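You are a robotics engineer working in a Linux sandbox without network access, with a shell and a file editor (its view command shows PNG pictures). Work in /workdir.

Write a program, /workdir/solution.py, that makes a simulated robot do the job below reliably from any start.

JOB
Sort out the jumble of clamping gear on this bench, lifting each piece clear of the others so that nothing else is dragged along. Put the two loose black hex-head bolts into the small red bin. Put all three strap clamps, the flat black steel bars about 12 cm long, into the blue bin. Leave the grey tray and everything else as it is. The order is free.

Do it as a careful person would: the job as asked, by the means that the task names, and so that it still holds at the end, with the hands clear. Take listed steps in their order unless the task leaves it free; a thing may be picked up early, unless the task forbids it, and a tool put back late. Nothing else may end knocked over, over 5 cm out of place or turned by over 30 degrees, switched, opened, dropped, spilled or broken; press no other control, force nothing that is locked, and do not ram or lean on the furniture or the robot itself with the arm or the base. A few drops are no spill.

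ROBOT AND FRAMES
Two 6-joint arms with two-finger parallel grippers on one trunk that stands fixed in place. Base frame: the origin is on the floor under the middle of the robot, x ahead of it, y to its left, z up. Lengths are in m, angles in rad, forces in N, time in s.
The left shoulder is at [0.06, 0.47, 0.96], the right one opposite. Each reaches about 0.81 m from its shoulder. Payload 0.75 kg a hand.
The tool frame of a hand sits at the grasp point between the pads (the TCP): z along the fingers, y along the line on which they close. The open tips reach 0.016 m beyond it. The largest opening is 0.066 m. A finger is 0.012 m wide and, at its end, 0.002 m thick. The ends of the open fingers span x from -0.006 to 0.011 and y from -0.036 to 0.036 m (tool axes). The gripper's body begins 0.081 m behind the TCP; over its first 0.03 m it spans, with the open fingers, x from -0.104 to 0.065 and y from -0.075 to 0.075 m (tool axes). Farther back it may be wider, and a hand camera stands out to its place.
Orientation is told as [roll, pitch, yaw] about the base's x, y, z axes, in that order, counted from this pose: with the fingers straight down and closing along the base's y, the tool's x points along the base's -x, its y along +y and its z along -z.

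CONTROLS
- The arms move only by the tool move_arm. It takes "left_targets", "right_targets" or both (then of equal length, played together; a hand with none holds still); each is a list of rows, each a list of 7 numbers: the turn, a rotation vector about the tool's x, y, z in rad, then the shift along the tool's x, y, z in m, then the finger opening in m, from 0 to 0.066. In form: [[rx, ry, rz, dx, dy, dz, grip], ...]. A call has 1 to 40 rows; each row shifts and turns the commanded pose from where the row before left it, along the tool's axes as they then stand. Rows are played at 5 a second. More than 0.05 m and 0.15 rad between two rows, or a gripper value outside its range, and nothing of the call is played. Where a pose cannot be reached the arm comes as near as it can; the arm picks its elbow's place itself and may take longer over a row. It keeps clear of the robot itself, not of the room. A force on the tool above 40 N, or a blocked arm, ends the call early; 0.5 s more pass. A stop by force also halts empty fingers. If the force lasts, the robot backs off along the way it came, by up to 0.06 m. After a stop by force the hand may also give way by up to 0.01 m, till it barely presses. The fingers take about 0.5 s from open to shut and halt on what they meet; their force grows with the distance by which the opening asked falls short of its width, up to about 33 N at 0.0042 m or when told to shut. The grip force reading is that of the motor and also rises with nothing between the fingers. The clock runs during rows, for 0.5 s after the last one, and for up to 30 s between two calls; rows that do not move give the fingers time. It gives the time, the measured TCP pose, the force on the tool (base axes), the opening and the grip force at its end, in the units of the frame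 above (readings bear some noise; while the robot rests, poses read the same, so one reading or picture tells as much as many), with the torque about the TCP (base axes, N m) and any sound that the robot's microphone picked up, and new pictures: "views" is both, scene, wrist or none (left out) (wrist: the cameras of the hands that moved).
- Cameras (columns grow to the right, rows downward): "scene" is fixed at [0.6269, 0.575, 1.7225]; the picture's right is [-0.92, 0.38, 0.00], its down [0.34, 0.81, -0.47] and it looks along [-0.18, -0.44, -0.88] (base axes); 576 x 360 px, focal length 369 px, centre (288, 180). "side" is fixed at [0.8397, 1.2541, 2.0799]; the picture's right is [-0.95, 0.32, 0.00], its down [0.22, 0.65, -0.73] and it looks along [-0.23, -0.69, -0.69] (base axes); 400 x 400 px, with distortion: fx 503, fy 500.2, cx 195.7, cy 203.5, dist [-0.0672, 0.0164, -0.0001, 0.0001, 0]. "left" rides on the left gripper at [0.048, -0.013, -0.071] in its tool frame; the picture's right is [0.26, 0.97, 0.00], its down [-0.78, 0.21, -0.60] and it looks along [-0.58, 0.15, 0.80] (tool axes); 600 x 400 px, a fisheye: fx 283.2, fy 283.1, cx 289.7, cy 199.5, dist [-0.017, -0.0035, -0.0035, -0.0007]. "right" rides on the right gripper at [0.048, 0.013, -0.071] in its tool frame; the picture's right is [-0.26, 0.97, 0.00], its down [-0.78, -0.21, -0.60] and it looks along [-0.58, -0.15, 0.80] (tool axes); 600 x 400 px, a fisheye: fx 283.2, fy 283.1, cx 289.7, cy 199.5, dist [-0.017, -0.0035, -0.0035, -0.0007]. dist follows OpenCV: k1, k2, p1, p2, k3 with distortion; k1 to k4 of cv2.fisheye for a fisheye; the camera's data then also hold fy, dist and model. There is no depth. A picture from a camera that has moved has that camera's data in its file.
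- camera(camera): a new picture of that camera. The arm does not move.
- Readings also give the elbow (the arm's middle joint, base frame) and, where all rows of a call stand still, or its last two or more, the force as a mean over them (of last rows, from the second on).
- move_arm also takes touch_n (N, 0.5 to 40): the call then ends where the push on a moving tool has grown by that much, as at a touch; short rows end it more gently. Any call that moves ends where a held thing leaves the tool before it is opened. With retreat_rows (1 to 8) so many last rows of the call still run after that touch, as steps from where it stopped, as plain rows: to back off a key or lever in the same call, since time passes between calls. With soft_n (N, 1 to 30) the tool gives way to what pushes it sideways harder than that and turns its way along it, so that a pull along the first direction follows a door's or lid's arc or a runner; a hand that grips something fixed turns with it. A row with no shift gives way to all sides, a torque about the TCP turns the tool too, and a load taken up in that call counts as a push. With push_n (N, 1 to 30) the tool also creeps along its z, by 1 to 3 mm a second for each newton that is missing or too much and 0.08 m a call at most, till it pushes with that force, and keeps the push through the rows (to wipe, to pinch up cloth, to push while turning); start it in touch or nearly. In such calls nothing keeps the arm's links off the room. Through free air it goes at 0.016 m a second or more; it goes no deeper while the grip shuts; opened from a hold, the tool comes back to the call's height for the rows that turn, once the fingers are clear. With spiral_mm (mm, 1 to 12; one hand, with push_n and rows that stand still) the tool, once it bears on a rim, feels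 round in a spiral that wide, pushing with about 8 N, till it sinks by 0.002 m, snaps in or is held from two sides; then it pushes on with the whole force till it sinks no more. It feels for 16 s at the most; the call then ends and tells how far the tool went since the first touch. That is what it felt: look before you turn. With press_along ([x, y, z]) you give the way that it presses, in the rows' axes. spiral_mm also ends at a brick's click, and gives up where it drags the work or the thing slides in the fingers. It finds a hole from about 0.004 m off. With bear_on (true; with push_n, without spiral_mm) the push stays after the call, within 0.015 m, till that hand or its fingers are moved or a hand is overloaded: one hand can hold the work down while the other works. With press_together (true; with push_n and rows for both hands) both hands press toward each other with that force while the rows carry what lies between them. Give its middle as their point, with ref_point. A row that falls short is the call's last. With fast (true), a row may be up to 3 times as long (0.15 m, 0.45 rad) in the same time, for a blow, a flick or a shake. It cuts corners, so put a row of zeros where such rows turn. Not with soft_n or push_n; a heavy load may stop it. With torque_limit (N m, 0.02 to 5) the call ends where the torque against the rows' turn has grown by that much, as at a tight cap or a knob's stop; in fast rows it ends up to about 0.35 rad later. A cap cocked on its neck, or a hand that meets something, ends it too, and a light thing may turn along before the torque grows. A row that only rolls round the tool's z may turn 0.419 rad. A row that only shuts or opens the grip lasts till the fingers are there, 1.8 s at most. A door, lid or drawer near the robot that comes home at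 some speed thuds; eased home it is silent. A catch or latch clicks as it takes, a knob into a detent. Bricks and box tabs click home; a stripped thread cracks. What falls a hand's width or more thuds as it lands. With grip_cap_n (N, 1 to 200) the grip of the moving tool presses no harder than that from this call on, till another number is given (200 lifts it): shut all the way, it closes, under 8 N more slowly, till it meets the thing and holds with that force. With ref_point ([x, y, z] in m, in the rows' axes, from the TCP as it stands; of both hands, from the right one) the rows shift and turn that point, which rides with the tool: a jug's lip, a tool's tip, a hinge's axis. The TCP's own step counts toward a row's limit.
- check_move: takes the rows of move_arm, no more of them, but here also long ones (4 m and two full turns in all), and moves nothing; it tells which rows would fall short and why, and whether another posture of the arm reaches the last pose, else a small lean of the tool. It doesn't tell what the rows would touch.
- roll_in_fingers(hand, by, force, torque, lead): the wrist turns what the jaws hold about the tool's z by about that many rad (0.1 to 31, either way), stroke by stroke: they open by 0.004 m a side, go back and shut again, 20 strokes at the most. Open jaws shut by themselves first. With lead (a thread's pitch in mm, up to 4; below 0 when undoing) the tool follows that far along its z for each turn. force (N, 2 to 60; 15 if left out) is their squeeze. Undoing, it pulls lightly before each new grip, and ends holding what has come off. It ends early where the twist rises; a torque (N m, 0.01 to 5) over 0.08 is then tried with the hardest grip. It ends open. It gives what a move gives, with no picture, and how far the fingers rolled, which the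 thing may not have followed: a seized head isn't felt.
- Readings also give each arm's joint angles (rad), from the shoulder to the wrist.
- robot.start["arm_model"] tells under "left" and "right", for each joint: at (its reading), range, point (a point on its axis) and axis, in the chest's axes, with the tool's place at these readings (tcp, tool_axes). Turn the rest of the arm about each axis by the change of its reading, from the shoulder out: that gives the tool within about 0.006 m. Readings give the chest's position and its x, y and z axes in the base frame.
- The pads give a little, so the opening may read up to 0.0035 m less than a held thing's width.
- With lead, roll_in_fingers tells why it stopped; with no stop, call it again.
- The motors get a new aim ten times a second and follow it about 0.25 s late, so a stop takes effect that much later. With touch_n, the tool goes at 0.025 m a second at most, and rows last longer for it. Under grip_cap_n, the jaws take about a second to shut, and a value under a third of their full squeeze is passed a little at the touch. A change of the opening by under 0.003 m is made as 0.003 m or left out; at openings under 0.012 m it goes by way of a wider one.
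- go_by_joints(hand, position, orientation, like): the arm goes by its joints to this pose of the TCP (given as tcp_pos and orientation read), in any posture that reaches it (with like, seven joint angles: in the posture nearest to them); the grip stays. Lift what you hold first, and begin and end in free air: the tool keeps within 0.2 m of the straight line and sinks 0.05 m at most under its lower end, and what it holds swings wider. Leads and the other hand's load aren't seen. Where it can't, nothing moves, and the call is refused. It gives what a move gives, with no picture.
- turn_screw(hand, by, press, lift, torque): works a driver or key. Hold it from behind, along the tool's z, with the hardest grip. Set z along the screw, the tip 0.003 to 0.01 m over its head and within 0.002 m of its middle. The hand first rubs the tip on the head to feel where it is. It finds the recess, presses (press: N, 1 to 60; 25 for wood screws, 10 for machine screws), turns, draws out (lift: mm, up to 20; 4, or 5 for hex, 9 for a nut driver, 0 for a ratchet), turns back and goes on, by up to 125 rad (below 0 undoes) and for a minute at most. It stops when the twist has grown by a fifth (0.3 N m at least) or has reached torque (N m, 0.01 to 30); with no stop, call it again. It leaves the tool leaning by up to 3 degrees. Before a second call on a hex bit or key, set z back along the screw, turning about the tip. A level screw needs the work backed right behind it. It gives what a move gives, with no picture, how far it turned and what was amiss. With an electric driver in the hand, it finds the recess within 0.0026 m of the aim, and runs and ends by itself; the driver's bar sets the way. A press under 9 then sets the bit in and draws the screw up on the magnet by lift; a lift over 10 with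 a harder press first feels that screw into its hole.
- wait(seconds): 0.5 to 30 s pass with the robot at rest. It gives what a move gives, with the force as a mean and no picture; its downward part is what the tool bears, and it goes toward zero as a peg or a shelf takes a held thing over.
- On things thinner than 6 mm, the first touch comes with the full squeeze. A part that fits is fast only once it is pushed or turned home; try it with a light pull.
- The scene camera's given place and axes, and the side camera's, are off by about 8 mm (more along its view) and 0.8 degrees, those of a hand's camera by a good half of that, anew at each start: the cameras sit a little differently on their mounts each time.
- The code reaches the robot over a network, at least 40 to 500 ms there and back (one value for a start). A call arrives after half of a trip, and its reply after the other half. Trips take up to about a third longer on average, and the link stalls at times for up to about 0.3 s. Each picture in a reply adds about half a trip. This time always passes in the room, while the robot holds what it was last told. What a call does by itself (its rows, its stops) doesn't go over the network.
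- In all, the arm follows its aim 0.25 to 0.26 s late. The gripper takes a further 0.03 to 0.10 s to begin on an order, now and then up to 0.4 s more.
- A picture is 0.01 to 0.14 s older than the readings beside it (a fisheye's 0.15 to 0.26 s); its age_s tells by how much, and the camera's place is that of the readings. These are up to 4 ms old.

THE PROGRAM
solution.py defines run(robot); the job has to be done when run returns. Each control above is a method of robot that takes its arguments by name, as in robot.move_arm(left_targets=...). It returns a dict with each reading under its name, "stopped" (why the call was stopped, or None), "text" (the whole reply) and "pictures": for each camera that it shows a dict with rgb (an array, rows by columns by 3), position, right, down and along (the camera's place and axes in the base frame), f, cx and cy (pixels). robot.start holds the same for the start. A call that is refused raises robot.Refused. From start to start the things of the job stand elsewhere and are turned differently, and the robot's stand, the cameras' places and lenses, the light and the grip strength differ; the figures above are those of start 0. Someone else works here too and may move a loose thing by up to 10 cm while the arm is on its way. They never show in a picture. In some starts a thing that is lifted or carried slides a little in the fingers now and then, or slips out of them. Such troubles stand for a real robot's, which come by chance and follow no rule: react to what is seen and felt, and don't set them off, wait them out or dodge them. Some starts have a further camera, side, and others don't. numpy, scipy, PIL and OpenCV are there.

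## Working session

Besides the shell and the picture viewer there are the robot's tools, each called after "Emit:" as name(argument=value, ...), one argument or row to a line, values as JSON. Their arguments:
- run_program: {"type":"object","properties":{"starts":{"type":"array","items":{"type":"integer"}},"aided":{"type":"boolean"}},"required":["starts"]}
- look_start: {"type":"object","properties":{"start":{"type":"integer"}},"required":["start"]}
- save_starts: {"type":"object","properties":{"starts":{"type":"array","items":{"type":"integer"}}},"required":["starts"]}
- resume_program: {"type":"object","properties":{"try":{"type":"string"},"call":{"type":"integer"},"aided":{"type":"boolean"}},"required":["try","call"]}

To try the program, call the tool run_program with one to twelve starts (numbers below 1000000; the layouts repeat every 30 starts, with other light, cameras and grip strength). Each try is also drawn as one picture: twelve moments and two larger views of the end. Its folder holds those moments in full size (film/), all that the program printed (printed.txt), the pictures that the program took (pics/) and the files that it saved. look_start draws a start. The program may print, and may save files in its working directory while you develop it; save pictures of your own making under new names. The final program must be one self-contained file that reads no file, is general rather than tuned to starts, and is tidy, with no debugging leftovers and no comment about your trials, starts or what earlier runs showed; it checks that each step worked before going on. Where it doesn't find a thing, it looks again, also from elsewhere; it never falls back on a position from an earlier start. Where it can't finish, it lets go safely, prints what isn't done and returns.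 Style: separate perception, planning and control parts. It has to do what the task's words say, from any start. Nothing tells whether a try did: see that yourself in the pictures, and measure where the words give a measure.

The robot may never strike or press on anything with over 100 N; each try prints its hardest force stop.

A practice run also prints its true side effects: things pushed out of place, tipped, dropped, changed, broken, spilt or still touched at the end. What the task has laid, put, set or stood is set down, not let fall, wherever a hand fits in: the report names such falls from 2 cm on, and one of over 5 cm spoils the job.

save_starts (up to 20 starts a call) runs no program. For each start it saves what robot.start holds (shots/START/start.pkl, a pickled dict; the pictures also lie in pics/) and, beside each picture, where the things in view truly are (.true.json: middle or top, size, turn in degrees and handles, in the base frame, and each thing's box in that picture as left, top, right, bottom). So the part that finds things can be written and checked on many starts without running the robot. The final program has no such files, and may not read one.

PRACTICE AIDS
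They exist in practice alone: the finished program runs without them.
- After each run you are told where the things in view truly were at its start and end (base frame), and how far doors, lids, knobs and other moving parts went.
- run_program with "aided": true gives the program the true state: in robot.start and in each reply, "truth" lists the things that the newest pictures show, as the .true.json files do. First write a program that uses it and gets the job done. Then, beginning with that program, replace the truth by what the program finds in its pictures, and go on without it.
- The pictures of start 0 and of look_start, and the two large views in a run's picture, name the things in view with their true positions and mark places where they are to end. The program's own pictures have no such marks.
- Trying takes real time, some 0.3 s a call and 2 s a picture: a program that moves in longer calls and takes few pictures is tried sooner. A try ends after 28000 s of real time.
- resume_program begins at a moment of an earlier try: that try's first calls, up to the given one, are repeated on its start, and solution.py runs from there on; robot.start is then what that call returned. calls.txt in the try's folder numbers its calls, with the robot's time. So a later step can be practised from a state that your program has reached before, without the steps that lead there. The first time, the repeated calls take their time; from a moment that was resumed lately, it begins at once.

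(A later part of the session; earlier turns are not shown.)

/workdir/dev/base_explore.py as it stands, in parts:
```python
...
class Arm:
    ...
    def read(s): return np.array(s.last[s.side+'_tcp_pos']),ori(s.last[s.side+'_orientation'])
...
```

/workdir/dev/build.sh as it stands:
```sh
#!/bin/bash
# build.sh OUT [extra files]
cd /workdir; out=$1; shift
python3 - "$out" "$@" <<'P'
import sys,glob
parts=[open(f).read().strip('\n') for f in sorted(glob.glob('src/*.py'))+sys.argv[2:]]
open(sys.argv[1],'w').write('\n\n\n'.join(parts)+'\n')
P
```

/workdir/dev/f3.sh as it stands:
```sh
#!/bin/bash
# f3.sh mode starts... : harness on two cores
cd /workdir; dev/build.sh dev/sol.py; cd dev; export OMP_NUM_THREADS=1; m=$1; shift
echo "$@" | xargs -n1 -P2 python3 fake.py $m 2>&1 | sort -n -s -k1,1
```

```bash
cd /workdir; cat src/65_plan.py
```

```text
# --------------------------------------------------------------------------------------
# Planning: routes, grasps and places
# --------------------------------------------------------------------------------------

CARRY_HEIGHTS = BENCH_TOP + np.array([0.086, 0.098, 0.112])  # of the lowest point of hand and load
HEIGHT_COSTS = np.array([1.4, 0.4, 0.0])
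CLUTTER_HEIGHT = BENCH_TOP + 0.08  # the other things on the bench stay below it
CEILING = BENCH_TOP + 0.4  # the tapping arm's bars run above it
BEST_SIGHT = unit(np.array([-0.32, 0.0, 0.95]))  # from a hand's camera, clear of the fingers
TIP_BEYOND_GRIP = 0.007
DRAWN_IN, PARKED = (0.42, 1.75), (0.42, 1.5)  # upper arm and elbow
DETOUR = np.array([0.5, 0.4, 0.5, 0.8, 0.6, 1.5])
# By how much the hand leans out at the floor, how much more at the rim, and how deep it shifts across.
WAY_KINDS = box((0.0, 0.13, 0.26), (0.0, 0.2), (0.0, 0.034))
ROUTE_LEANS = np.linspace(-0.48, 0.48, 9)
FIRM_DEPTH = 0.013
RELEASE_PLAY = 0.011
HOPELESS = 15.0  # a plan of this cost is not tried
NO_LANE = 9.0  # the cost of leaving a piece no room in its bin
FINGER_EDGES = FINGER.corners[[(0, 3), (2, 4), (1, 5), (1, 6)], :]
FINGER_POINTS = np.vstack([np.linspace(*edge, 17) for edge in FINGER_EDGES]
                          + [FINGER.points[FINGER.points[:, 2] < -0.038][::2]])


def finger_points(side, offsets):
    return (FINGER_POINTS + np.multiply.outer(offsets, [[0.0, 1.0, 0.0]])) * (1, side, 1)


def hand_points(opening, load=None):
    """Points on the hand's edges, and on those of a load given in the tool's frame."""
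    parts = [HAND.points, HAND.corners, finger_points(1, opening / 2), finger_points(-1, opening / 2)]
    if load is not None:
        spine = np.linspace(*load.shape.ends, 14)
        parts.append(carry(load.pose, np.vstack([load.shape.corners, load.shape.points[::2], spine])))
    return np.vstack(parts)


def top_of(thing):
    return carry(thing.pose, thing.shape.corners)[:, 2].max()


def crowding(points, obstacles):
    """A cost for each cloud of points: 0 in the open, 1 at a touch, steep beyond."""
    cost, flat = np.zeros(points.shape[:-2]), points.reshape(-1, 3)
    columns = np.ascontiguousarray(flat.T)
    for thing in obstacles:
        bulk, margin = thing.shape.bulk, thing.shape.margin
        corners = carry(thing.pose, bulk.corners).T
        near = ((columns > corners.min(1, keepdims=True) - margin)
                & (columns < corners.max(1, keepdims=True) + margin)).all(0)
        gaps = np.full(len(flat), margin)
        gaps[near] = bulk.distance(carry(inverse(thing.pose), flat[near]), margin)
        gap = gaps.reshape(points.shape[:-1]).min(-1)
        cost += ((1 - gap / margin) ** 2 - 1500 * np.minimum(gap, 0)) * margin / 0.008
    return cost


def dense(corners, step=0.07):
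    """A path of joint angles through corners, in small steps."""
    parts = [np.linspace(a, b, int(np.abs(b - a).max() / step) + 2)[1:]
             for a, b in zip(corners, corners[1:])]
    return np.vstack([corners[0]] + parts)


def plumb_path(arm, poses, heights, least_upper=-np.inf):
    """Joint angles at heights straight above tool poses."""
    above = shifted(poses[..., None, :, :], np.multiply.outer(heights, UP))
    return arm.with_upper_arm(arm.joints(above), least_upper)


def least_upper_for(shape, joints):
    """The shoulder can hold and lower a heavy load at a distance, but it cannot raise it."""
    return joints[..., UPPER] if shape.heavy else -np.inf


def cheapest_track(costs):
    """A column for each row, beginning and ending by the middle one and never skipping any."""
    columns, middle = np.arange(costs.shape[1]), costs.shape[1] // 2
    totals, track = [1e9 * (columns != middle)], [middle]
    for row in np.minimum(costs, 1e6):
        totals.append(row + minimum_filter1d(totals[-1], 3))
    for total in totals[:0:-1]:
        track.append(np.where(abs(columns - track[-1]) < 2, total, np.inf).argmin())
    return track[:0:-1]


def route_through(arm, corners, points, obstacles, leans):
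    """The cost and path of the way through some postures, raised above all that is on the bench.

    Where that gives more room, the hand takes on one of the leans.
    """
    path = np.pad(dense(corners), ((len(leans) // 3,), (0,)), "edge")
    layers = np.tile(path[:, None, None], (1, len(leans), len(CARRY_HEIGHTS), 1))
    layers = arm.leaning(layers, layers[..., UPPER], layers[..., ELBOW], leans[:, None])
    poses = arm.tool_pose(path)
    climb = np.maximum(0.024 - 0.5 * np.linalg.norm((poses - poses[0])[:, :2, 3], axis=1), 0)
    heights = np.maximum(CARRY_HEIGHTS - np.outer(climb, (1, 0, 0)), lowest(poses, points)[:, None])
    for _ in range(3):
        layers = arm.raised(layers, heights[:, None] - lowest(arm.tool_pose(layers), points))
    costs = HEIGHT_COSTS + arm.strain(layers) + crowding(arm.swept(layers, points[::3]), obstacles)
    track = np.arange(len(path)), cheapest_track(costs.min(2) + 2.5 * np.abs(leans))
    path = layers[(*track, minimum_filter1d(costs[track].argmin(1), 3))]
    path = dense(arm.stepped(dense([corners[0], *path, corners[-1]])))
    if arm.leeway(path).min() < min(arm.leeway(path[0]), 0) - 0.02:
        return np.inf, path
    swept = arm.swept(path, points)
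    tops = swept[:, :len(points), 2].max(1)
    costs = crowding(swept, obstacles) + 40 * np.maximum(tops - max(tops[0], CEILING), 0)
    tilts = np.arccos(-arm.tool_axes(path)[:, 2, 2].clip(-1, 1))
    costs += 6 * np.maximum(tilts - max(tilts[0], tilts[-1], 0.8), 0) ** 2
    unavoidable = max(costs[0] - 3, 0)
    winding = (np.abs(np.diff(corners, axis=0)).sum(0) - np.abs(path[-1] - path[0])).sum()
    return costs.max() - unavoidable + 0.5 * costs.mean() + 0.1 * winding, path


def swung_in(arm, start, goal):
    """Two postures just beyond the ends of a way, with the hand leaning toward the shoulder."""
    ends = np.array([start, goal])
    ends[:, SWIVEL] += 0.15 * np.sign(ends[:, SWIVEL] - ends[::-1, SWIVEL])
    lean = np.pi + 0.2 - np.angle(arm.hand_in_plane(ends)) % (2 * np.pi)
    return arm.leaning(ends, *np.outer(start[1:3], (1, 1)), lean)


def plan_route(arm, start, goal, opening, obstacles, load=None, detours=0):
    """The cost and path of the best way between two postures. Where it is tight, detours are tried."""
    points, heavy = hand_points(opening, load), bool(load and load.shape.heavy)
    plain = [np.linspace(start, goal, 4)[1:3]]
    plain += [np.array([np.r_[end[0], reach, end[3:]] for end in (start, goal)])
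              for reach in [start[1:3], goal[1:3]] + [DRAWN_IN] * (not heavy)]
    plain += [swung_in(arm, start, goal)] * heavy
    best, random = (np.inf, None, plain[0]), np.random.default_rng(0)
    for rank in range(len(plain) + detours):
        handicap = 0.15 * rank if rank < len(plain) else 0.8
        if best[0] < handicap + 0.15:
            break
        if rank < len(plain):
            vias = plain[rank]
        else:
            parent = best[2] if rank % 3 else plain[random.integers(len(plain))]
            vias = parent + random.normal(size=(2, 6)) * DETOUR * random.random(6) ** 2
        for leans in (np.zeros(1), ROUTE_LEANS):
            cost, path = route_through(arm, [start, *vias, goal], points, obstacles, leans)
            best = min(best, (cost + handicap, path, vias), key=lambda route: route[0])
            if best[0] < 2 or rank >= len(plain):
                break
    return best[:2]


def plan_park(arm, obstacles):
    """A posture near the shoulder with room all round."""
    swivels = -np.sign(arm.shoulder[1]) * np.array([0.15, -0.15, 0.3, 0.45])
    postures = arm.with_wrist(swivels, *np.outer(PARKED, np.ones(4)), FINGERS_DOWN)
    swept = arm.swept(postures, hand_points(FULL_OPENING))
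    rooms = [thing.shape.bulk.distance(carry(inverse(thing.pose), swept), 0.06).min(1) for thing in obstacles]
    return postures[np.min(rooms + [np.full(4, 0.06)], 0).argmax()]


def up_to_rim(arm, route, load, target):
    """A long route only as far as a container's rim, where it pays to look again."""
    poses = arm.tool_pose(route)
    corners = carry(inverse(target.pose) @ poses @ load.pose, load.shape.corners)
    near = np.argmax((np.abs(corners[..., :2]) - target.shape.half).max(-1).min(-1) < 0.025)
    return route[:near] if gap_between(poses[0], poses[near])[0] > 0.07 else route


def from_the_top(pieces):
    """The pieces in groups: those that lean on something, then the clamps, then the bolts."""
    def depth(piece):
        return piece.pose[2, 3] < settled(piece.shape, piece.pose)[2, 3] + 0.008, not piece.shape.heavy

    return [list(group) for _, group in itertools.groupby(sorted(pieces, key=depth), depth)]


def upright_frame(pose):
    """A frame at a lying piece: x along it, y across the faces to grip, z up."""
    side = min(pose[:3, 1:3].T, key=lambda axis: abs(axis[2]))
    along = min(pose[:3, 0], np.cross(pose[:3, 0], side), key=lambda axis: abs(axis[2]))
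    side = side * np.copysign(1, np.cross(along, side)[2])
    return make_pose(pose[:3, 3], np.c_[along, side, np.cross(along, side)])


class Load:
    """A piece in the fingers. pose is in the tool's frame, lie in the piece's upright frame."""

    def __init__(self, piece, pose, lie):
        self.piece, self.shape, self.pose, self.lie = piece, piece.shape, pose, lie


class Grasp:
    """One way to take a piece. pose is that of the open hand in the piece's frame.

    A shallow grasp beside a wall serves only to ease the piece out, along the tool's y.
    """

    def __init__(self, cost, shut_pose, width, depth, plays, load):
        self.cost, self.width, self.depth, self.load = cost, width, depth, load
        self.ease_out = (depth < FIRM_DEPTH) * np.sign(plays[0] - plays[1]) * 0.017
        plays = np.minimum(plays, plays.min() + 0.004)
        self.pose = shut_pose @ make_pose((0, (plays[0] - plays[1]) / 2, 0))
        self.opening = width + plays.sum()


def grasp_options(arm, piece, obstacles):
    """Grasps that the arm reaches and can lift from, best first."""
    frame = upright_frame(piece.pose)
    lie = inverse(frame) @ piece.pose
    waist, bottom = carry(lie, piece.shape.waist), lowest(lie, piece.shape.corners)
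    width, top = np.ptp(waist[:, 1]), waist[:, 2].max()
    deepest = max(top - 0.021, bottom + 0.0025)
    tips = [deepest] + [z for z in top - (0.016, 0.01, 0.007) if z > deepest + 0.003 and piece.shape.heavy]
    steep = 0.24 if piece.shape.heavy else 0.4  # a flat face, unlike a shank, tips under a sideways lean
    flip, pitch, roll, tip, station = np.array(list(itertools.product(
        (0, np.pi), np.linspace(-0.77, 0.77, 15), np.linspace(-steep, steep, 5), tips,
        (-0.015, 0, 0.015) if piece.shape.heavy else [0]))).T
    centres = waist.mean(0) * (1, 1, 0) + np.c_[station, 0 * tip, tip + TIP_BEYOND_GRIP]
    square = about(2, flip) @ FINGERS_DOWN @ about(1, pitch)
    held, shut = (make_pose(centres, axes) @ make_pose(-GRIP_POINT)
                  for axes in (square, about(0, roll) @ square))
    poses = frame @ shut
    joints = arm.joints(poses)
    lifts = plumb_path(arm, poses, [0.025, 0.05], least_upper_for(piece.shape, joints[:, None]))
    costs = (0.8 * pitch ** 2 + 0.7 * (roll / steep) ** 2 + 130 * (tip - deepest) + 70 * np.abs(station)
             + arm.strain(joints) + arm.strain(lifts).max(-1))
    kept = np.flatnonzero(np.isfinite(costs))
    poses, costs, held, lifts = poses[kept], costs[kept], held[kept], lifts[kept]

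    plays, chosen = np.array([0.004, 0.006, 0.009, 0.012]), []
    for side in (1, -1):
        points = carry(poses[:, None], finger_points(side, width / 2 + plays))
        grounded = np.maximum(frame[2, 3] + bottom + 0.001 - points[..., 2].min(-1), 0)
        tightness = (crowding(points, obstacles).cumsum(-1) + 2 * (1 - plays / plays[-1]) ** 2
                     + (grounded / 0.004) ** 2)
        chosen.append(plays[tightness.argmin(-1)])
        costs = costs + tightness.min(-1)
    costs[(top - tip[kept] < FIRM_DEPTH) & (chosen[0] == chosen[1])] = np.inf
    body = carry(np.concatenate([poses[:, None], arm.tool_pose(lifts[:, -1:])], 1), HAND.points)
    costs = costs + crowding(body, obstacles + [piece]).max(-1) + low_body_cost(poses)
    order, kinds = np.argsort(costs), (flip + pitch)[kept]
    best = [i for rank, i in enumerate(order) if (kinds[order[:rank]] == kinds[i]).sum() < 3]
    return [Grasp(costs[i], inverse(piece.pose) @ poses[i], width, top - tip[kept[i]], np.array(chosen)[:, i],
                  Load(piece, inverse(held[i]) @ lie, lie))
            for i in best]


def low_body_cost(poses):
    return (np.maximum(CLUTTER_HEIGHT - lowest(poses, HAND.corners), 0) / 0.035) ** 2


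def lanes_in(bin_shape, size):
    """Where pieces of a size can lie side by side in a bin, with room for the fingers.

    Each row holds: pattern, lane, x, y, yaw. The lanes of one pattern fit beside each other.
    """
    inner, rows = 2 * (bin_shape.half - WALL), []
    pitch, border = size[1] + 0.016, size[1] / 2 + 0.026
    for pattern, (way, count, skew) in enumerate(itertools.product((0, 1), (2, 3, 4), np.linspace(-0.34, 0.34, 5))):
        slack = (inner[1 - way] - (count - 1) * pitch - 2 * border) / (count + 1)
        if not -0.002 < slack < 0.016:
            continue
        free = (inner[way] - size[0]) / 2 - 0.011
        alongs = np.linspace(0, free, 1 + round(free / 0.025))
        for lane, along, flip in itertools.product(range(count), {*alongs, *-alongs}, (0, np.pi)):
            across = (lane - (count - 1) / 2) * (pitch + slack)
            rows.append((pattern, lane, *np.roll((along, across), way), way * np.pi / 2 + flip + skew))
    return np.array(rows)


def ways_down(arm, load, target, lanes, floor, least_upper):
    """Postures from above a bin's rim down to each spot, by all the kinds of way there are.

    A slanted way enters over the pattern's nearest spot and shifts across under the rim.
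    """
    corners = carry(load.lie, load.shape.corners)
    middle = (corners.min(0) + corners.max(0)) / 2
    spots = target.pose @ make_pose(lanes[:, 2:5] * (1, 1, 0), about(2, lanes[:, 4]))
    outward = spots[:, :3, 3] - arm.shoulder
    nearest = np.where(lanes[:, :1] == lanes[:, 0], np.linalg.norm(outward, axis=1), np.inf).argmin(1)
    lean, entry_lean, dip = WAY_KINDS.T[..., None]
    shares, progress = np.array([(1, 0.85, 0.45, 0, 0), (0, 0.55, 0.9, 1, 100)])
    levels = np.maximum(CARRY_HEIGHTS[0] - np.where(dip > 0, dip, 0.057) * progress, floor)
    leans = lean + entry_lean * (levels - floor) / (CARRY_HEIGHTS[0] - floor)
    shifts = (outward[nearest] - outward)[:, None, None] * ((dip > 0) * shares)[..., None]
    turns = unit(np.cross(outward, UP))[:, None, None] * leans[..., None]
    upright = spots @ make_pose(-middle) @ load.lie @ inverse(load.pose)
    poses = reached = nudged(upright[:, None, None], np.concatenate([shifts, turns], -1))
    for _ in range(5):
        misses = levels - lowest(reached, carry(load.pose, load.shape.corners))
        poses = shifted(poses, np.multiply.outer(misses, UP))
        ways = arm.with_upper_arm(arm.joints(poses), least_upper)
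        ways = arm.with_elbow(ways, np.minimum(ways[..., -1:, ELBOW], EASY_ELBOW))
        reached = arm.tool_pose(ways)
    return ways.reshape(-1, len(shares), 6)


def place_options(arm, start, load, width, target, obstacles, to_follow, floor):
    """Ways down into a bin, with their costs and those that they leave to the pieces to follow.

    The latter no longer count for a way at whose top the hand has arrived.
    """
    corners = carry(load.lie, load.shape.corners)
    lanes = lanes_in(target.shape, np.ptp(corners, axis=0))
    ways = ways_down(arm, load, target, lanes, floor, least_upper_for(load.shape, start))
    poses, kinds = arm.tool_pose(ways), np.tile(WAY_KINDS, (len(lanes), 1))
    lying = poses[:, -1] @ load.pose @ inverse(load.lie)
    fall = lying[:, 2, 3] + corners[:, 2].min() - floor
    change, swing = np.abs(ways[:, 0] - start).sum(-1), np.ptp(ways, axis=1).max(-1)
    stretching = np.ptp(np.minimum(ways[:, :-1, ELBOW], STRETCHED), axis=1) * (kinds[:, 2] > 0)
    costs = ((arm.strain(ways) + low_body_cost(poses)).max(-1) + (fall / 0.012) ** 2
             + 12 * (1 - lying[:, 2, 2]) + kinds @ (0, 2, 9) + 0.05 * change ** 2 + 60 * stretching
             + np.where(swing < 1.0, swing ** 2, np.inf))

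    keys, lane_of = np.unique(lanes[:, :2].repeat(len(WAY_KINDS), 0), axis=0, return_inverse=True)
    points = hand_points(width + RELEASE_PLAY / 2, load)
    kept = np.flatnonzero(costs < min(costs.min() + 5, HOPELESS))
    rough = costs[kept] + crowding(arm.swept(ways[kept][:, (0, 3, 4)], points[::8]), obstacles).max(-1)
    order = kept[np.argsort(rough)]
    kept = np.concatenate([order[lane_of[order] == lane][:5] for lane in range(len(keys))])
    costs, lane_of = costs[kept] + crowding(arm.swept(ways[kept], points), obstacles).max(-1), lane_of[kept]

    lane_costs = np.array([costs[lane_of == lane].min(initial=NO_LANE) for lane in range(len(keys))])
    left_over = np.zeros(len(kept))
    for lane, key in enumerate(keys):
        others = sorted(lane_costs[(keys[:, 0] == key[0]) & (keys[:, 1] != key[1])])
        left_over[lane_of == lane] = 0.5 * sum((others + [NO_LANE] * to_follow)[:to_follow])
    return costs, (left_over + 1.2) * np.minimum(change[kept] / 0.6, 1), ways[kept]


def plan_carry(arm, start, load, width, target, obstacles, to_follow):
    """The cost, the route and the way down that bring a load into its bin, or None.

    Only where the bin's floor has no room is the load laid on what is there already.
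    """
    tops = [top_of(thing) + 0.002 for thing in obstacles if thing.shape is load.shape and lies_in(thing, target)]
    for storey, floor in enumerate([BENCH_TOP + FLOOR] + sorted(tops)[-1:]):
        costs, left_over, ways = place_options(arm, start, load, width, target, obstacles, to_follow, floor)
        totals, best = np.where(costs < HOPELESS, costs + left_over, np.inf), (np.inf, None, None)
        for i in np.argsort(totals)[:8]:
            if totals[i] < best[0] - 1.5:
                cost, route = plan_route(arm, start, ways[i, 0], width, obstacles, load)
                if cost < HOPELESS and cost + totals[i] < best[0]:
                    best = cost + totals[i], route, ways[i]
        if best[1] is not None:
            return best[0] + storey * HOPELESS, *best[1:]
    return None


def over(arm, pose, opening):
    """The postures straight above a grasp, up to the height at which the hand travels."""
    return plumb_path(arm, pose, np.linspace(0, CARRY_HEIGHTS[0] - lowest(pose, hand_points(opening)), 9))


def plan_lift(arm, pose, load, obstacles):
    """The way up from a grasp, which begins by drawing the piece away from its neighbours."""
    shifts = np.vstack([(0, 0), ring(0.004, 8), ring(0.008, 8)]) @ levelled(pose)[:3, :2].T
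    points = carry(shifted(pose, shifts + 0.008 * UP), hand_points(0.02, load))
    shift = shifts[np.argmin(sum(crowding(points, [thing]) for thing in obstacles) + 3 * np.abs(shifts).sum(1))]
    return plumb_path(arm, shifted(pose, shift), np.linspace(0.006, 0.05, 5),
                      least_upper_for(load.shape, arm.joints(pose)))


def plan_grasp(arm, now, piece, target, obstacles, to_follow, failed):
    """The grasp that serves best for the whole way of a piece into its bin, or None."""
    best, tried = (np.inf, None), [grasp.pose for grasp in failed]
    for grasp in grasp_options(arm, piece, obstacles):
        if grasp.cost > min(best[0], HOPELESS) or best[0] < grasp.cost + 0.35 * len(tried) + 1.2 < HOPELESS:
            break
        pose = piece.pose @ grasp.pose
        eased = shifted(piece.pose, grasp.ease_out * pose[:3, 1] * (1, 1, 0))
        if (any(within(grasp.pose, other, 0.012, 0.13) for other in tried)
                or grasp.ease_out and any(overlaps(piece.shape, eased, other) for other in obstacles)):
            continue
        tried.append(grasp.pose)
        lifted = plan_lift(arm, pose, grasp.load, obstacles)[-1]
        plan = plan_carry(arm, lifted, grasp.load, grasp.width, target, obstacles, to_follow)
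        if plan is not None:
            above = over(arm, pose, grasp.opening)[-1]
            tightness = crowding(arm.swept(above, hand_points(FULL_OPENING)), obstacles) + arm.strain(above)
            if tightness < HOPELESS / 2:
                cost = grasp.cost + tightness + plan[0] + 0.05 * np.abs(above - now).sum()
                best = min(best, (cost, grasp), key=lambda option: option[0])
    return best[1]


def plan_look(arm, now, camera, spots, obstacles, earlier):
    """A posture from which the camera sees most of the spots anew, or None."""
    centre = spots.mean(0)
    bearing = np.arctan2(*(centre - arm.shoulder)[1::-1])
    swing, pitch, spin, distance = np.array(list(itertools.product(
        (-0.5, 0.0, 0.5), (0.0, 0.25, 0.5, 0.75), (-0.8, -0.4, 0.0, 0.4, 0.8), (0.19, 0.24, 0.3, 0.4)))).T
    axes = about(2, bearing + swing) @ about(1, -pitch) @ about(2, spin) @ FINGERS_DOWN
    poses = make_pose(centre, axes) @ make_pose(-camera.mount[:3, 3] - distance[:, None] * BEST_SIGHT)
    joints, points, eyes = arm.joints(poses), hand_points(FULL_OPENING), poses @ camera.mount
    shown = camera.view.shows(camera.view.pixels(carry(inverse(eyes), spots))).mean(1)
    costs = (arm.strain(joints) + 3 * crowding(arm.swept(joints, points[::3]), obstacles) + 5 * (1 - shown)
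             + 5 * distance + 2 * pitch ** 2 + 0.05 * np.abs(joints - now).sum(-1))
    for eye in earlier:
        costs += 3 * np.exp(-((eyes[:, :3, 3] - eye) ** 2).sum(1) / 0.08 ** 2)
    heights = carry(poses, points)[..., 2]
    costs[(heights.min(1) < CARRY_HEIGHTS[1]) | (heights.max(1) > CEILING) | (joints[:, ELBOW] < 0.6)] = np.inf
    for i in np.argsort(costs)[:6]:
        if costs[i] < HOPELESS and plan_route(arm, now, joints[i], FULL_OPENING, obstacles)[0] < HOPELESS / 4:
            return joints[i]
    return None
```

```bash
cd /workdir; cat src/90_job.py; cat /tmp/j_all
```

```text
# --------------------------------------------------------------------------------------
# The job
# --------------------------------------------------------------------------------------

MOST_STEPS = 120
MOST_SURVEYS = 6
MOST_PICKS = 8  # of one piece
MOST_DELIVERIES = 6  # after one pick


class Job:
    """Chooses what to do next. Each kind of step tells whether there was anything for it to do."""

    def __init__(self, robot):
        self.robot, pictures = robot, robot.start["pictures"]
        hands = [Hand(robot, side) for side in ("left", "right")]
        eyes = [HandCamera(hand.side, pictures[hand.side], hand.reading, hand.width) for hand in hands]
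        self.fixed_cameras = [Camera(name, pictures[name]) for name in ("scene", "side") if name in pictures]
        self.scene = scene = Scene(self.fixed_cameras + eyes)
        self.workers = [Worker(hand, eye, scene) for hand, eye in zip(hands, eyes)]
        self.active, self.set_back = self.workers[0], False
        self.targets = dict.fromkeys(scene.clamps, scene.blue_bin) | dict.fromkeys(scene.bolts, scene.red_bin)
        self.picks, self.searches = dict.fromkeys(scene.pieces, 0), dict.fromkeys(scene.pieces, 0)
        self.failed = {piece: [] for piece in scene.pieces}
        self.surveys, self.viewpoints, self.deliveries, self.delivered = 0, [], 0, set()

    def undone(self):
        return [piece for piece, target in self.targets.items() if not lies_in(piece, target)]

    def to_follow(self, piece):
        return sum(other.shape is piece.shape and other is not piece for other in self.undone())

    def workers_near(self, place):
        """Both arms, with the nearer one first. The one at work has a head start."""
        return sorted(self.workers, key=lambda worker: (np.linalg.norm(worker.arm.shoulder - place)
                                                        - 0.15 * (worker is self.active)))

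    def call_out(self, worker):
        """Gives the room over the bench to one arm."""
        for other in self.workers:
            if other is not worker:
                other.park()
        self.active = worker
        return worker

    def find_fixtures(self):
        self.scene.find_fixtures()
        for worker in self.workers:
            worker.arm.offset = worker.camera.offset

    def survey(self):
        """Looks for missing large things with all cameras, then again from other places."""
        if all(thing.pose is not None for thing in self.scene.fixtures):
            self.surveys = 0
            return False
        if self.surveys >= (1 if self.active.hand.load else MOST_SURVEYS):
            return False
        self.surveys += 1
        if self.surveys == 2:
            self.call_out(self.active).park()
        elif self.surveys > 2:
            worker = self.call_out(self.workers[self.surveys % 2])
            half = shifted(WORK_AREA, (0, np.copysign(0.25, worker.arm.shoulder[1]), 0))
            worker.face(spots_around(half, (0.25, 0.25), 0.08), self.viewpoints)
        for camera in self.fixed_cameras:
            camera.take(self.robot.camera(camera=camera.name)["pictures"][camera.name])
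        for worker in self.workers:
            worker.take_picture()
        self.find_fixtures()
        return True

    def seek(self, thorough):
        """Looks for a missing piece: at first near where it should be, and later all around."""
        for piece in self.scene.pieces:
            lead = self.scene.tray.pose if piece.last_seen is None else piece.last_seen
            if piece.pose is None and lead is not None and self.searches[piece] <= thorough:
                self.searches[piece] += 1
                everywhere = thorough and piece not in self.delivered
                for spots, walled in self.scene.areas_around(lead[:3, 3])[:None if everywhere else 2]:
                    if self.search_area(piece, spots, 0.5 if walled else 0.56):
                        self.searches[piece] = 0
                        break
                return True
        return False

    def search_area(self, piece, spots, least_score):
        """Looks at an area from several places, and tells whether the piece was found."""
        near, other = self.workers_near(spots.mean(0))
        if np.linalg.norm(other.arm.shoulder - spots.mean(0)) > 0.7:
            other = near
        viewpoints = []
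        for worker in (near, near, near, other):
            if self.call_out(worker).face(spots[::len(spots) // 40], viewpoints):
                worker.look()
                if len(viewpoints) > 1:
                    self.scene.find_pieces(worker.camera, spots, least_score, tilting=len(viewpoints) > 2)
            if piece.pose is not None:
                return True
        return False

    def choose(self):
        """The piece to take next, with its arm and grasp: high ones first, then from far to near."""
        pieces = [piece for piece in self.undone() if piece.pose is not None
                  and self.targets[piece].pose is not None and self.picks[piece] < MOST_PICKS]
        for choice, layer in itertools.product((0, 1), from_the_top(pieces)):
            options = []
            for piece in layer:
                target = self.targets[piece]
                worker = self.workers_near(target.pose[:3, 3])[choice]
                grasp = plan_grasp(worker.arm, worker.hand.joints, piece, target,
                                   self.scene.obstacles(piece), self.to_follow(piece), self.failed[piece])
                if grasp:
                    reach = np.linalg.norm(piece.pose[:3, 3] - worker.arm.shoulder)
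                    order = bool(grasp.ease_out), -reach if piece.shape.heavy else grasp.cost
                    options.append((order, worker, piece, grasp))
            if options:
                return min(options, key=lambda option: option[0])[1:]
        return None

    def pick(self):
        if not (chosen := self.choose()):
            return False
        worker, piece, grasp = chosen
        self.picks[piece] += 1
        self.deliveries = 0
        self.delivered.discard(piece)
        self.failed[piece].append(grasp)
        self.call_out(worker).take(piece, grasp)
        self.failed[piece].clear()
        if grasp.ease_out and self.picks[piece] <= MOST_PICKS // 2:
            worker.ease_out(grasp.ease_out)
        else:
            worker.lift()
        return True

    def unload(self):
        """Brings the held piece into its bin; failing that, back into the tray or just down."""
        worker, load = self.active, self.active.hand.load
        if not load:
            return False
        self.deliveries += 1
        if self.deliveries <= MOST_DELIVERIES:
            worker.deliver(self.targets[load.piece], self.to_follow(load.piece))
            self.delivered.add(load.piece)
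        elif self.deliveries == MOST_DELIVERIES + 1:
            worker.deliver(self.scene.tray, 0)
        else:
            worker.put_down_here()
        return True

    def recover(self):
        if not self.set_back:
            return False
        self.scene.stir(self.active.hand.pose[:3, 3])
        self.active.get_clear()
        self.set_back = False
        return True

    def withdraw(self):
        self.call_out(self.active).park()
        return False

    def repeat(self, steps, most):
        """Again and again, takes the first of the steps that has anything to do."""
        for _ in range(most):
            try:
                if not any(step() for step in steps):
                    return
            except (Setback, self.robot.Refused) as setback:
                print(f"Setback: {setback}")
                self.set_back = True

    def run(self):
        self.find_fixtures()
        self.repeat([self.recover, self.survey, self.unload, lambda: self.seek(False), self.pick,
                     lambda: self.seek(True)], MOST_STEPS)
        self.repeat([self.recover, self.unload, self.withdraw], 3 * MOST_DELIVERIES)
        for piece in self.undone():
            print(f"Not done: a {piece.name} is not seen in the {self.targets[piece].name}.")


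def run(robot):
    Job(robot).run()
```

```bash
cd /workdir; sleep 60; cat /tmp/j_all; ps aux | grep fake | head -3; cat dev/fake.py
```

```text
0 beam 29,13 q3 0.53 bin 0 pc 7 lean 0.88 tilt 0.13  1>3 0>3 4 0>4 2>4 2>3  45s
2 beam 14,20 q3 0.58 bin -2 pc 3 lean 0.48 tilt 0.26  0>7 0>6 4 0>6 2>3 2>4  87s
4 beam 21,11 q3 0.51 bin 0 pc 4 lean 0.45 tilt 0.26  1>5 0>4 4 0>6 2>3 2>3  57s
8 beam 21,21 q3 0.40 bin -1 pc 3 lean 0.76 tilt 0.13  5>11 1>5 4 2>4 2>3 4>3  34s
17 beam -17,18 q3 0.53 bin -3 pc 5 lean 0.50 tilt 0.13  0>8 0>8 4 0>7 2>3 2>4  118s
18 beam 19,15 q3 0.50 bin 0 pc 3 lean 0.64 tilt 0.13  3>6 1>4 5 1>5 2>3 2>4  41s
19 beam 18,19 q3 0.55 bin 1 pc 7 lean 0.28 tilt 0.13  0>8 0>7 4 0>4 2>3 2>4  76s
23 beam 15,20 q3 0.54 bin 0 pc 3 lean 1.17 tilt 0.24  1>6 1>5 5 1>6 2>3 2>4  124s
25 beam 16,19 q3 0.55 bin -1 pc 4 lean 0.65 tilt 0.13  2>6 1>3 4 1>4 2>3 2>4  73s
29 beam 13,17 q3 0.50 bin -1 pc 2 lean 1.09 tilt 0.13  1>8 1>8 4 0>7 2>3 2>4  88s
38 beam 27,25 q3 0.49 bin -1 pc 0 lean 0.65 tilt 0.13  3>8 1>5 4 2>4 2>4 2>3  33s
48 beam 20,19 q3 0.42 bin 0 pc 4 lean 0.77 tilt 0.12  3>7 1>4 5 2>4 2>3 2>4  54s
agent     8928  0.0  0.0   4320  2632 ?        S    19:55   0:00 grep fake
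"""kinematic harness: real Job logic + planners, perfect perception. usage: fake.py mode starts..."""
from tools import *
import sol,time,io,contextlib
PC=sol.plan_carry
class R:
    class Refused(Exception): pass
def simulate(s,change=None,verbose=False):
    r=R(); r.start=start(s); job=Job(r); sc=job.scene; A=true_things(truth(s)); info=dict(beam=1,q3=9,picks=0,bin=1,piece=1,lean=0,tilt=0,cost=[]); 
    if change: info['change']=change(A,np.random.default_rng(s))
    def ff():
        for t in sc.fixtures+sc.pieces:
            a=next(a for a in A if a.shape is t.shape); A.remove(a); t.pose=a.pose
    sc.find_fixtures=ff
    for w in job.workers:
        def mk(w):
            h=w.hand
            def follow(path,pace=BRISK,may_touch=False):
                if h.load and may_touch and lowest(h.arm.tool_pose(path[-1])@h.load.pose,h.load.shape.corners)<BENCH_TOP+.002: return .005*UP
                p=dense(h.paced(path,pace)); h.joints=p[-1]; h.reading=h.motors.tool_pose(p[-1])
                if not h.load and h.opening>0: h.width=h.opening
                P=h.arm.swept(p,hand_points(h.width,h.load)); g=lambda t:t.shape.bulk.distance(carry(inverse(t.pose),P),.05).min(-1)
                b=np.min([BEAM.distance(carry(inverse(shifted(B,np.r_[d,0])),P),.05).min(-1) for d in [(0,0)] for B in (sc.beam.pose,sc.beam.pose@SECOND_BEAM)],0)
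                if b.min()<b[0]-.001: info[h.side]=min(info.get(h.side,1),b.min())
                info['q3']=min(info['q3'],p[:,2].min()); info['bin']=min(info['bin'],g(sc.blue_bin).min(),g(sc.red_bin).min())
                for t in sc.pieces:
                    if lies_in(t,job.targets[t]) and h.load: info['piece']=min(info['piece'],g(t).min())
                if h.load: info['lean']=max(info['lean'],np.arccos((h.arm.tool_pose(p)@h.load.pose@inverse(h.load.lie))[:,2,2].min().clip(-1,1)))
                if verbose: print('  ',h.side,len(p),I(h.pose[:3,3]),I(p[-1]),I(b.min()))
                return np.zeros(3)
            def grip(o): h.opening=o; h.width=o or w.gw
            h.follow,h.grip=follow,grip; w.look=lambda:None; tk=w.take; lg=w.let_go
            def take(p,g):
                if verbose: print('take',I(p.pose[:3,3]),(p.pose@g.pose)[2,:2],I([g.opening,g.depth]))
                w.gw=g.width; info['picks']+=1; info['cost'].append(round(float(g.cost),1)); tk(p,g)
            def let_go(): info['tilt']=max(info['tilt'],np.arccos((h.pose@h.load.pose@inverse(h.load.lie))[2,2].clip(-1,1))); lg()
            w.take,w.let_go=take,let_go
            if change: w.camera.pose=nudged(w.camera.pose,np.random.default_rng(s).normal(size=6)*spread_of(.003,.04))
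        mk(w)
    def pc(*a,**k):
        r=PC(*a,**k)
        if job.active.hand.load and (not info['cost'] or not isinstance(info['cost'][-1],str)): info['cost'].append('%.0f'%r[0] if r else '-')
        return r
    sol.plan_carry=pc
    o=io.StringIO(); t0=time.time()
    with contextlib.redirect_stdout(sys.stdout if verbose else o): job.run()
    print(s,'beam %d,%d q3 %.2f bin %d pc %d lean %.2f tilt %.2f'%(1e3*info.get('left',.05),1e3*info.get('right',.05),info['q3'],1e3*info['bin'],1e3*info['piece'],info['lean'],info['tilt']),''.join('>'+c if isinstance(c,str) else ' %.0f'%c for c in info['cost']),info.get('change',''),'%.0fs'%(time.time()-t0),*sorted({l[:42] for l in o.getvalue().splitlines()}),flush=True)
    return job
def mover(shapes):
    def f(A,rng):
        tray=next(a for a in A if a.shape is TRAY); t=rng.choice([a for a in A if a.shape in shapes])
        for _ in range(200):
            d=np.r_[ring(rng.uniform(.03,.1),1,rng.uniform(0,6.3))[0],0]; p=shifted(t.pose,d); c=carry(p,t.shape.corners)-tray.pose[:3,3]
            if c[:,0].min()<-.103 or abs(c[:,1]).max()>.45: continue
            if all(a.shape.distance(carry(inverse(a.pose)@shifted(p,.004*UP),t.shape.points),.01).min()>.002 for a in A if a is not t): break
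        else: return 'none'
        t.pose=p; return t.name[:9]+str(I(d[:2]))
    return f
def jitter(A,rng):
    for a in A: a.pose=nudged(a.pose,rng.normal(size=6)*np.array([.003,.003,0,0,0,.012])*(0 if a.shape in (CLAMP,BOLT,TRAY) else 1))
    return ''
if __name__=='__main__':
    ch={'n':None,'j':jitter,'bin':mover([BLUE_BIN]),'red':mover([RED_BIN]),'piece':mover([CLAMP,BOLT])}[sys.argv[1]]
    for s in map(int,sys.argv[2:]): simulate(s,ch)
```

```bash
cd /workdir; timeout 560 dev/f3.sh j 5 35 8 18 48 17 47 28
```

```text
5 beam 8,16 q3 0.76 bin -2 pc 6 lean 1.12 tilt 0.26  0>14 0>12 4 1>11 2>3 2>4  157s
8 beam 21,20 q3 0.40 bin -3 pc 3 lean 0.76 tilt 0.26  5>11 1>6 5 2>4 2>3 4>3  27s
17 beam 12,11 q3 0.57 bin 0 pc 0 lean 0.33 tilt 0.26  1>8 1>8 4 0>11 2>3 2>3  118s
18 beam 19,16 q3 0.48 bin 1 pc 6 lean 0.66 tilt 0.13  3>6 1>5 5 1>5 2>3 2>4  37s
28 beam 16,17 q3 0.55 bin 0 pc 1 lean 0.51 tilt 0.13  0>5 0>5 4 0>6 2>3 2>3  91s
35 beam 8,16 q3 0.79 bin -2 pc 1 lean 1.20 tilt 0.26  2>17 1>13 4 0>13 2>3 2>4  165s
47 beam 11,23 q3 0.55 bin -1 pc 2 lean 0.65 tilt 0.13  0>9 0>8 4 1>9 2>3 2>4  114s
48 beam 20,11 q3 0.51 bin 0 pc 4 lean 0.62 tilt 0.12  3>5 1>4 5 2>4 2>3 2>2  33s
```

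```bash
cd /workdir; rm -rf dev/src_018; cp -r src dev/src_018; dev/build.sh solution.py dev/logw.py; python3 -c "import ast;ast.parse(open('solution.py').read())"; ls runs | tail -5; df -h . | tail -1
```

```text
016_start35
016_start8
017_start48
017_start5
017_start8
/dev/vda        252G  3.3G   78G   4% /
```

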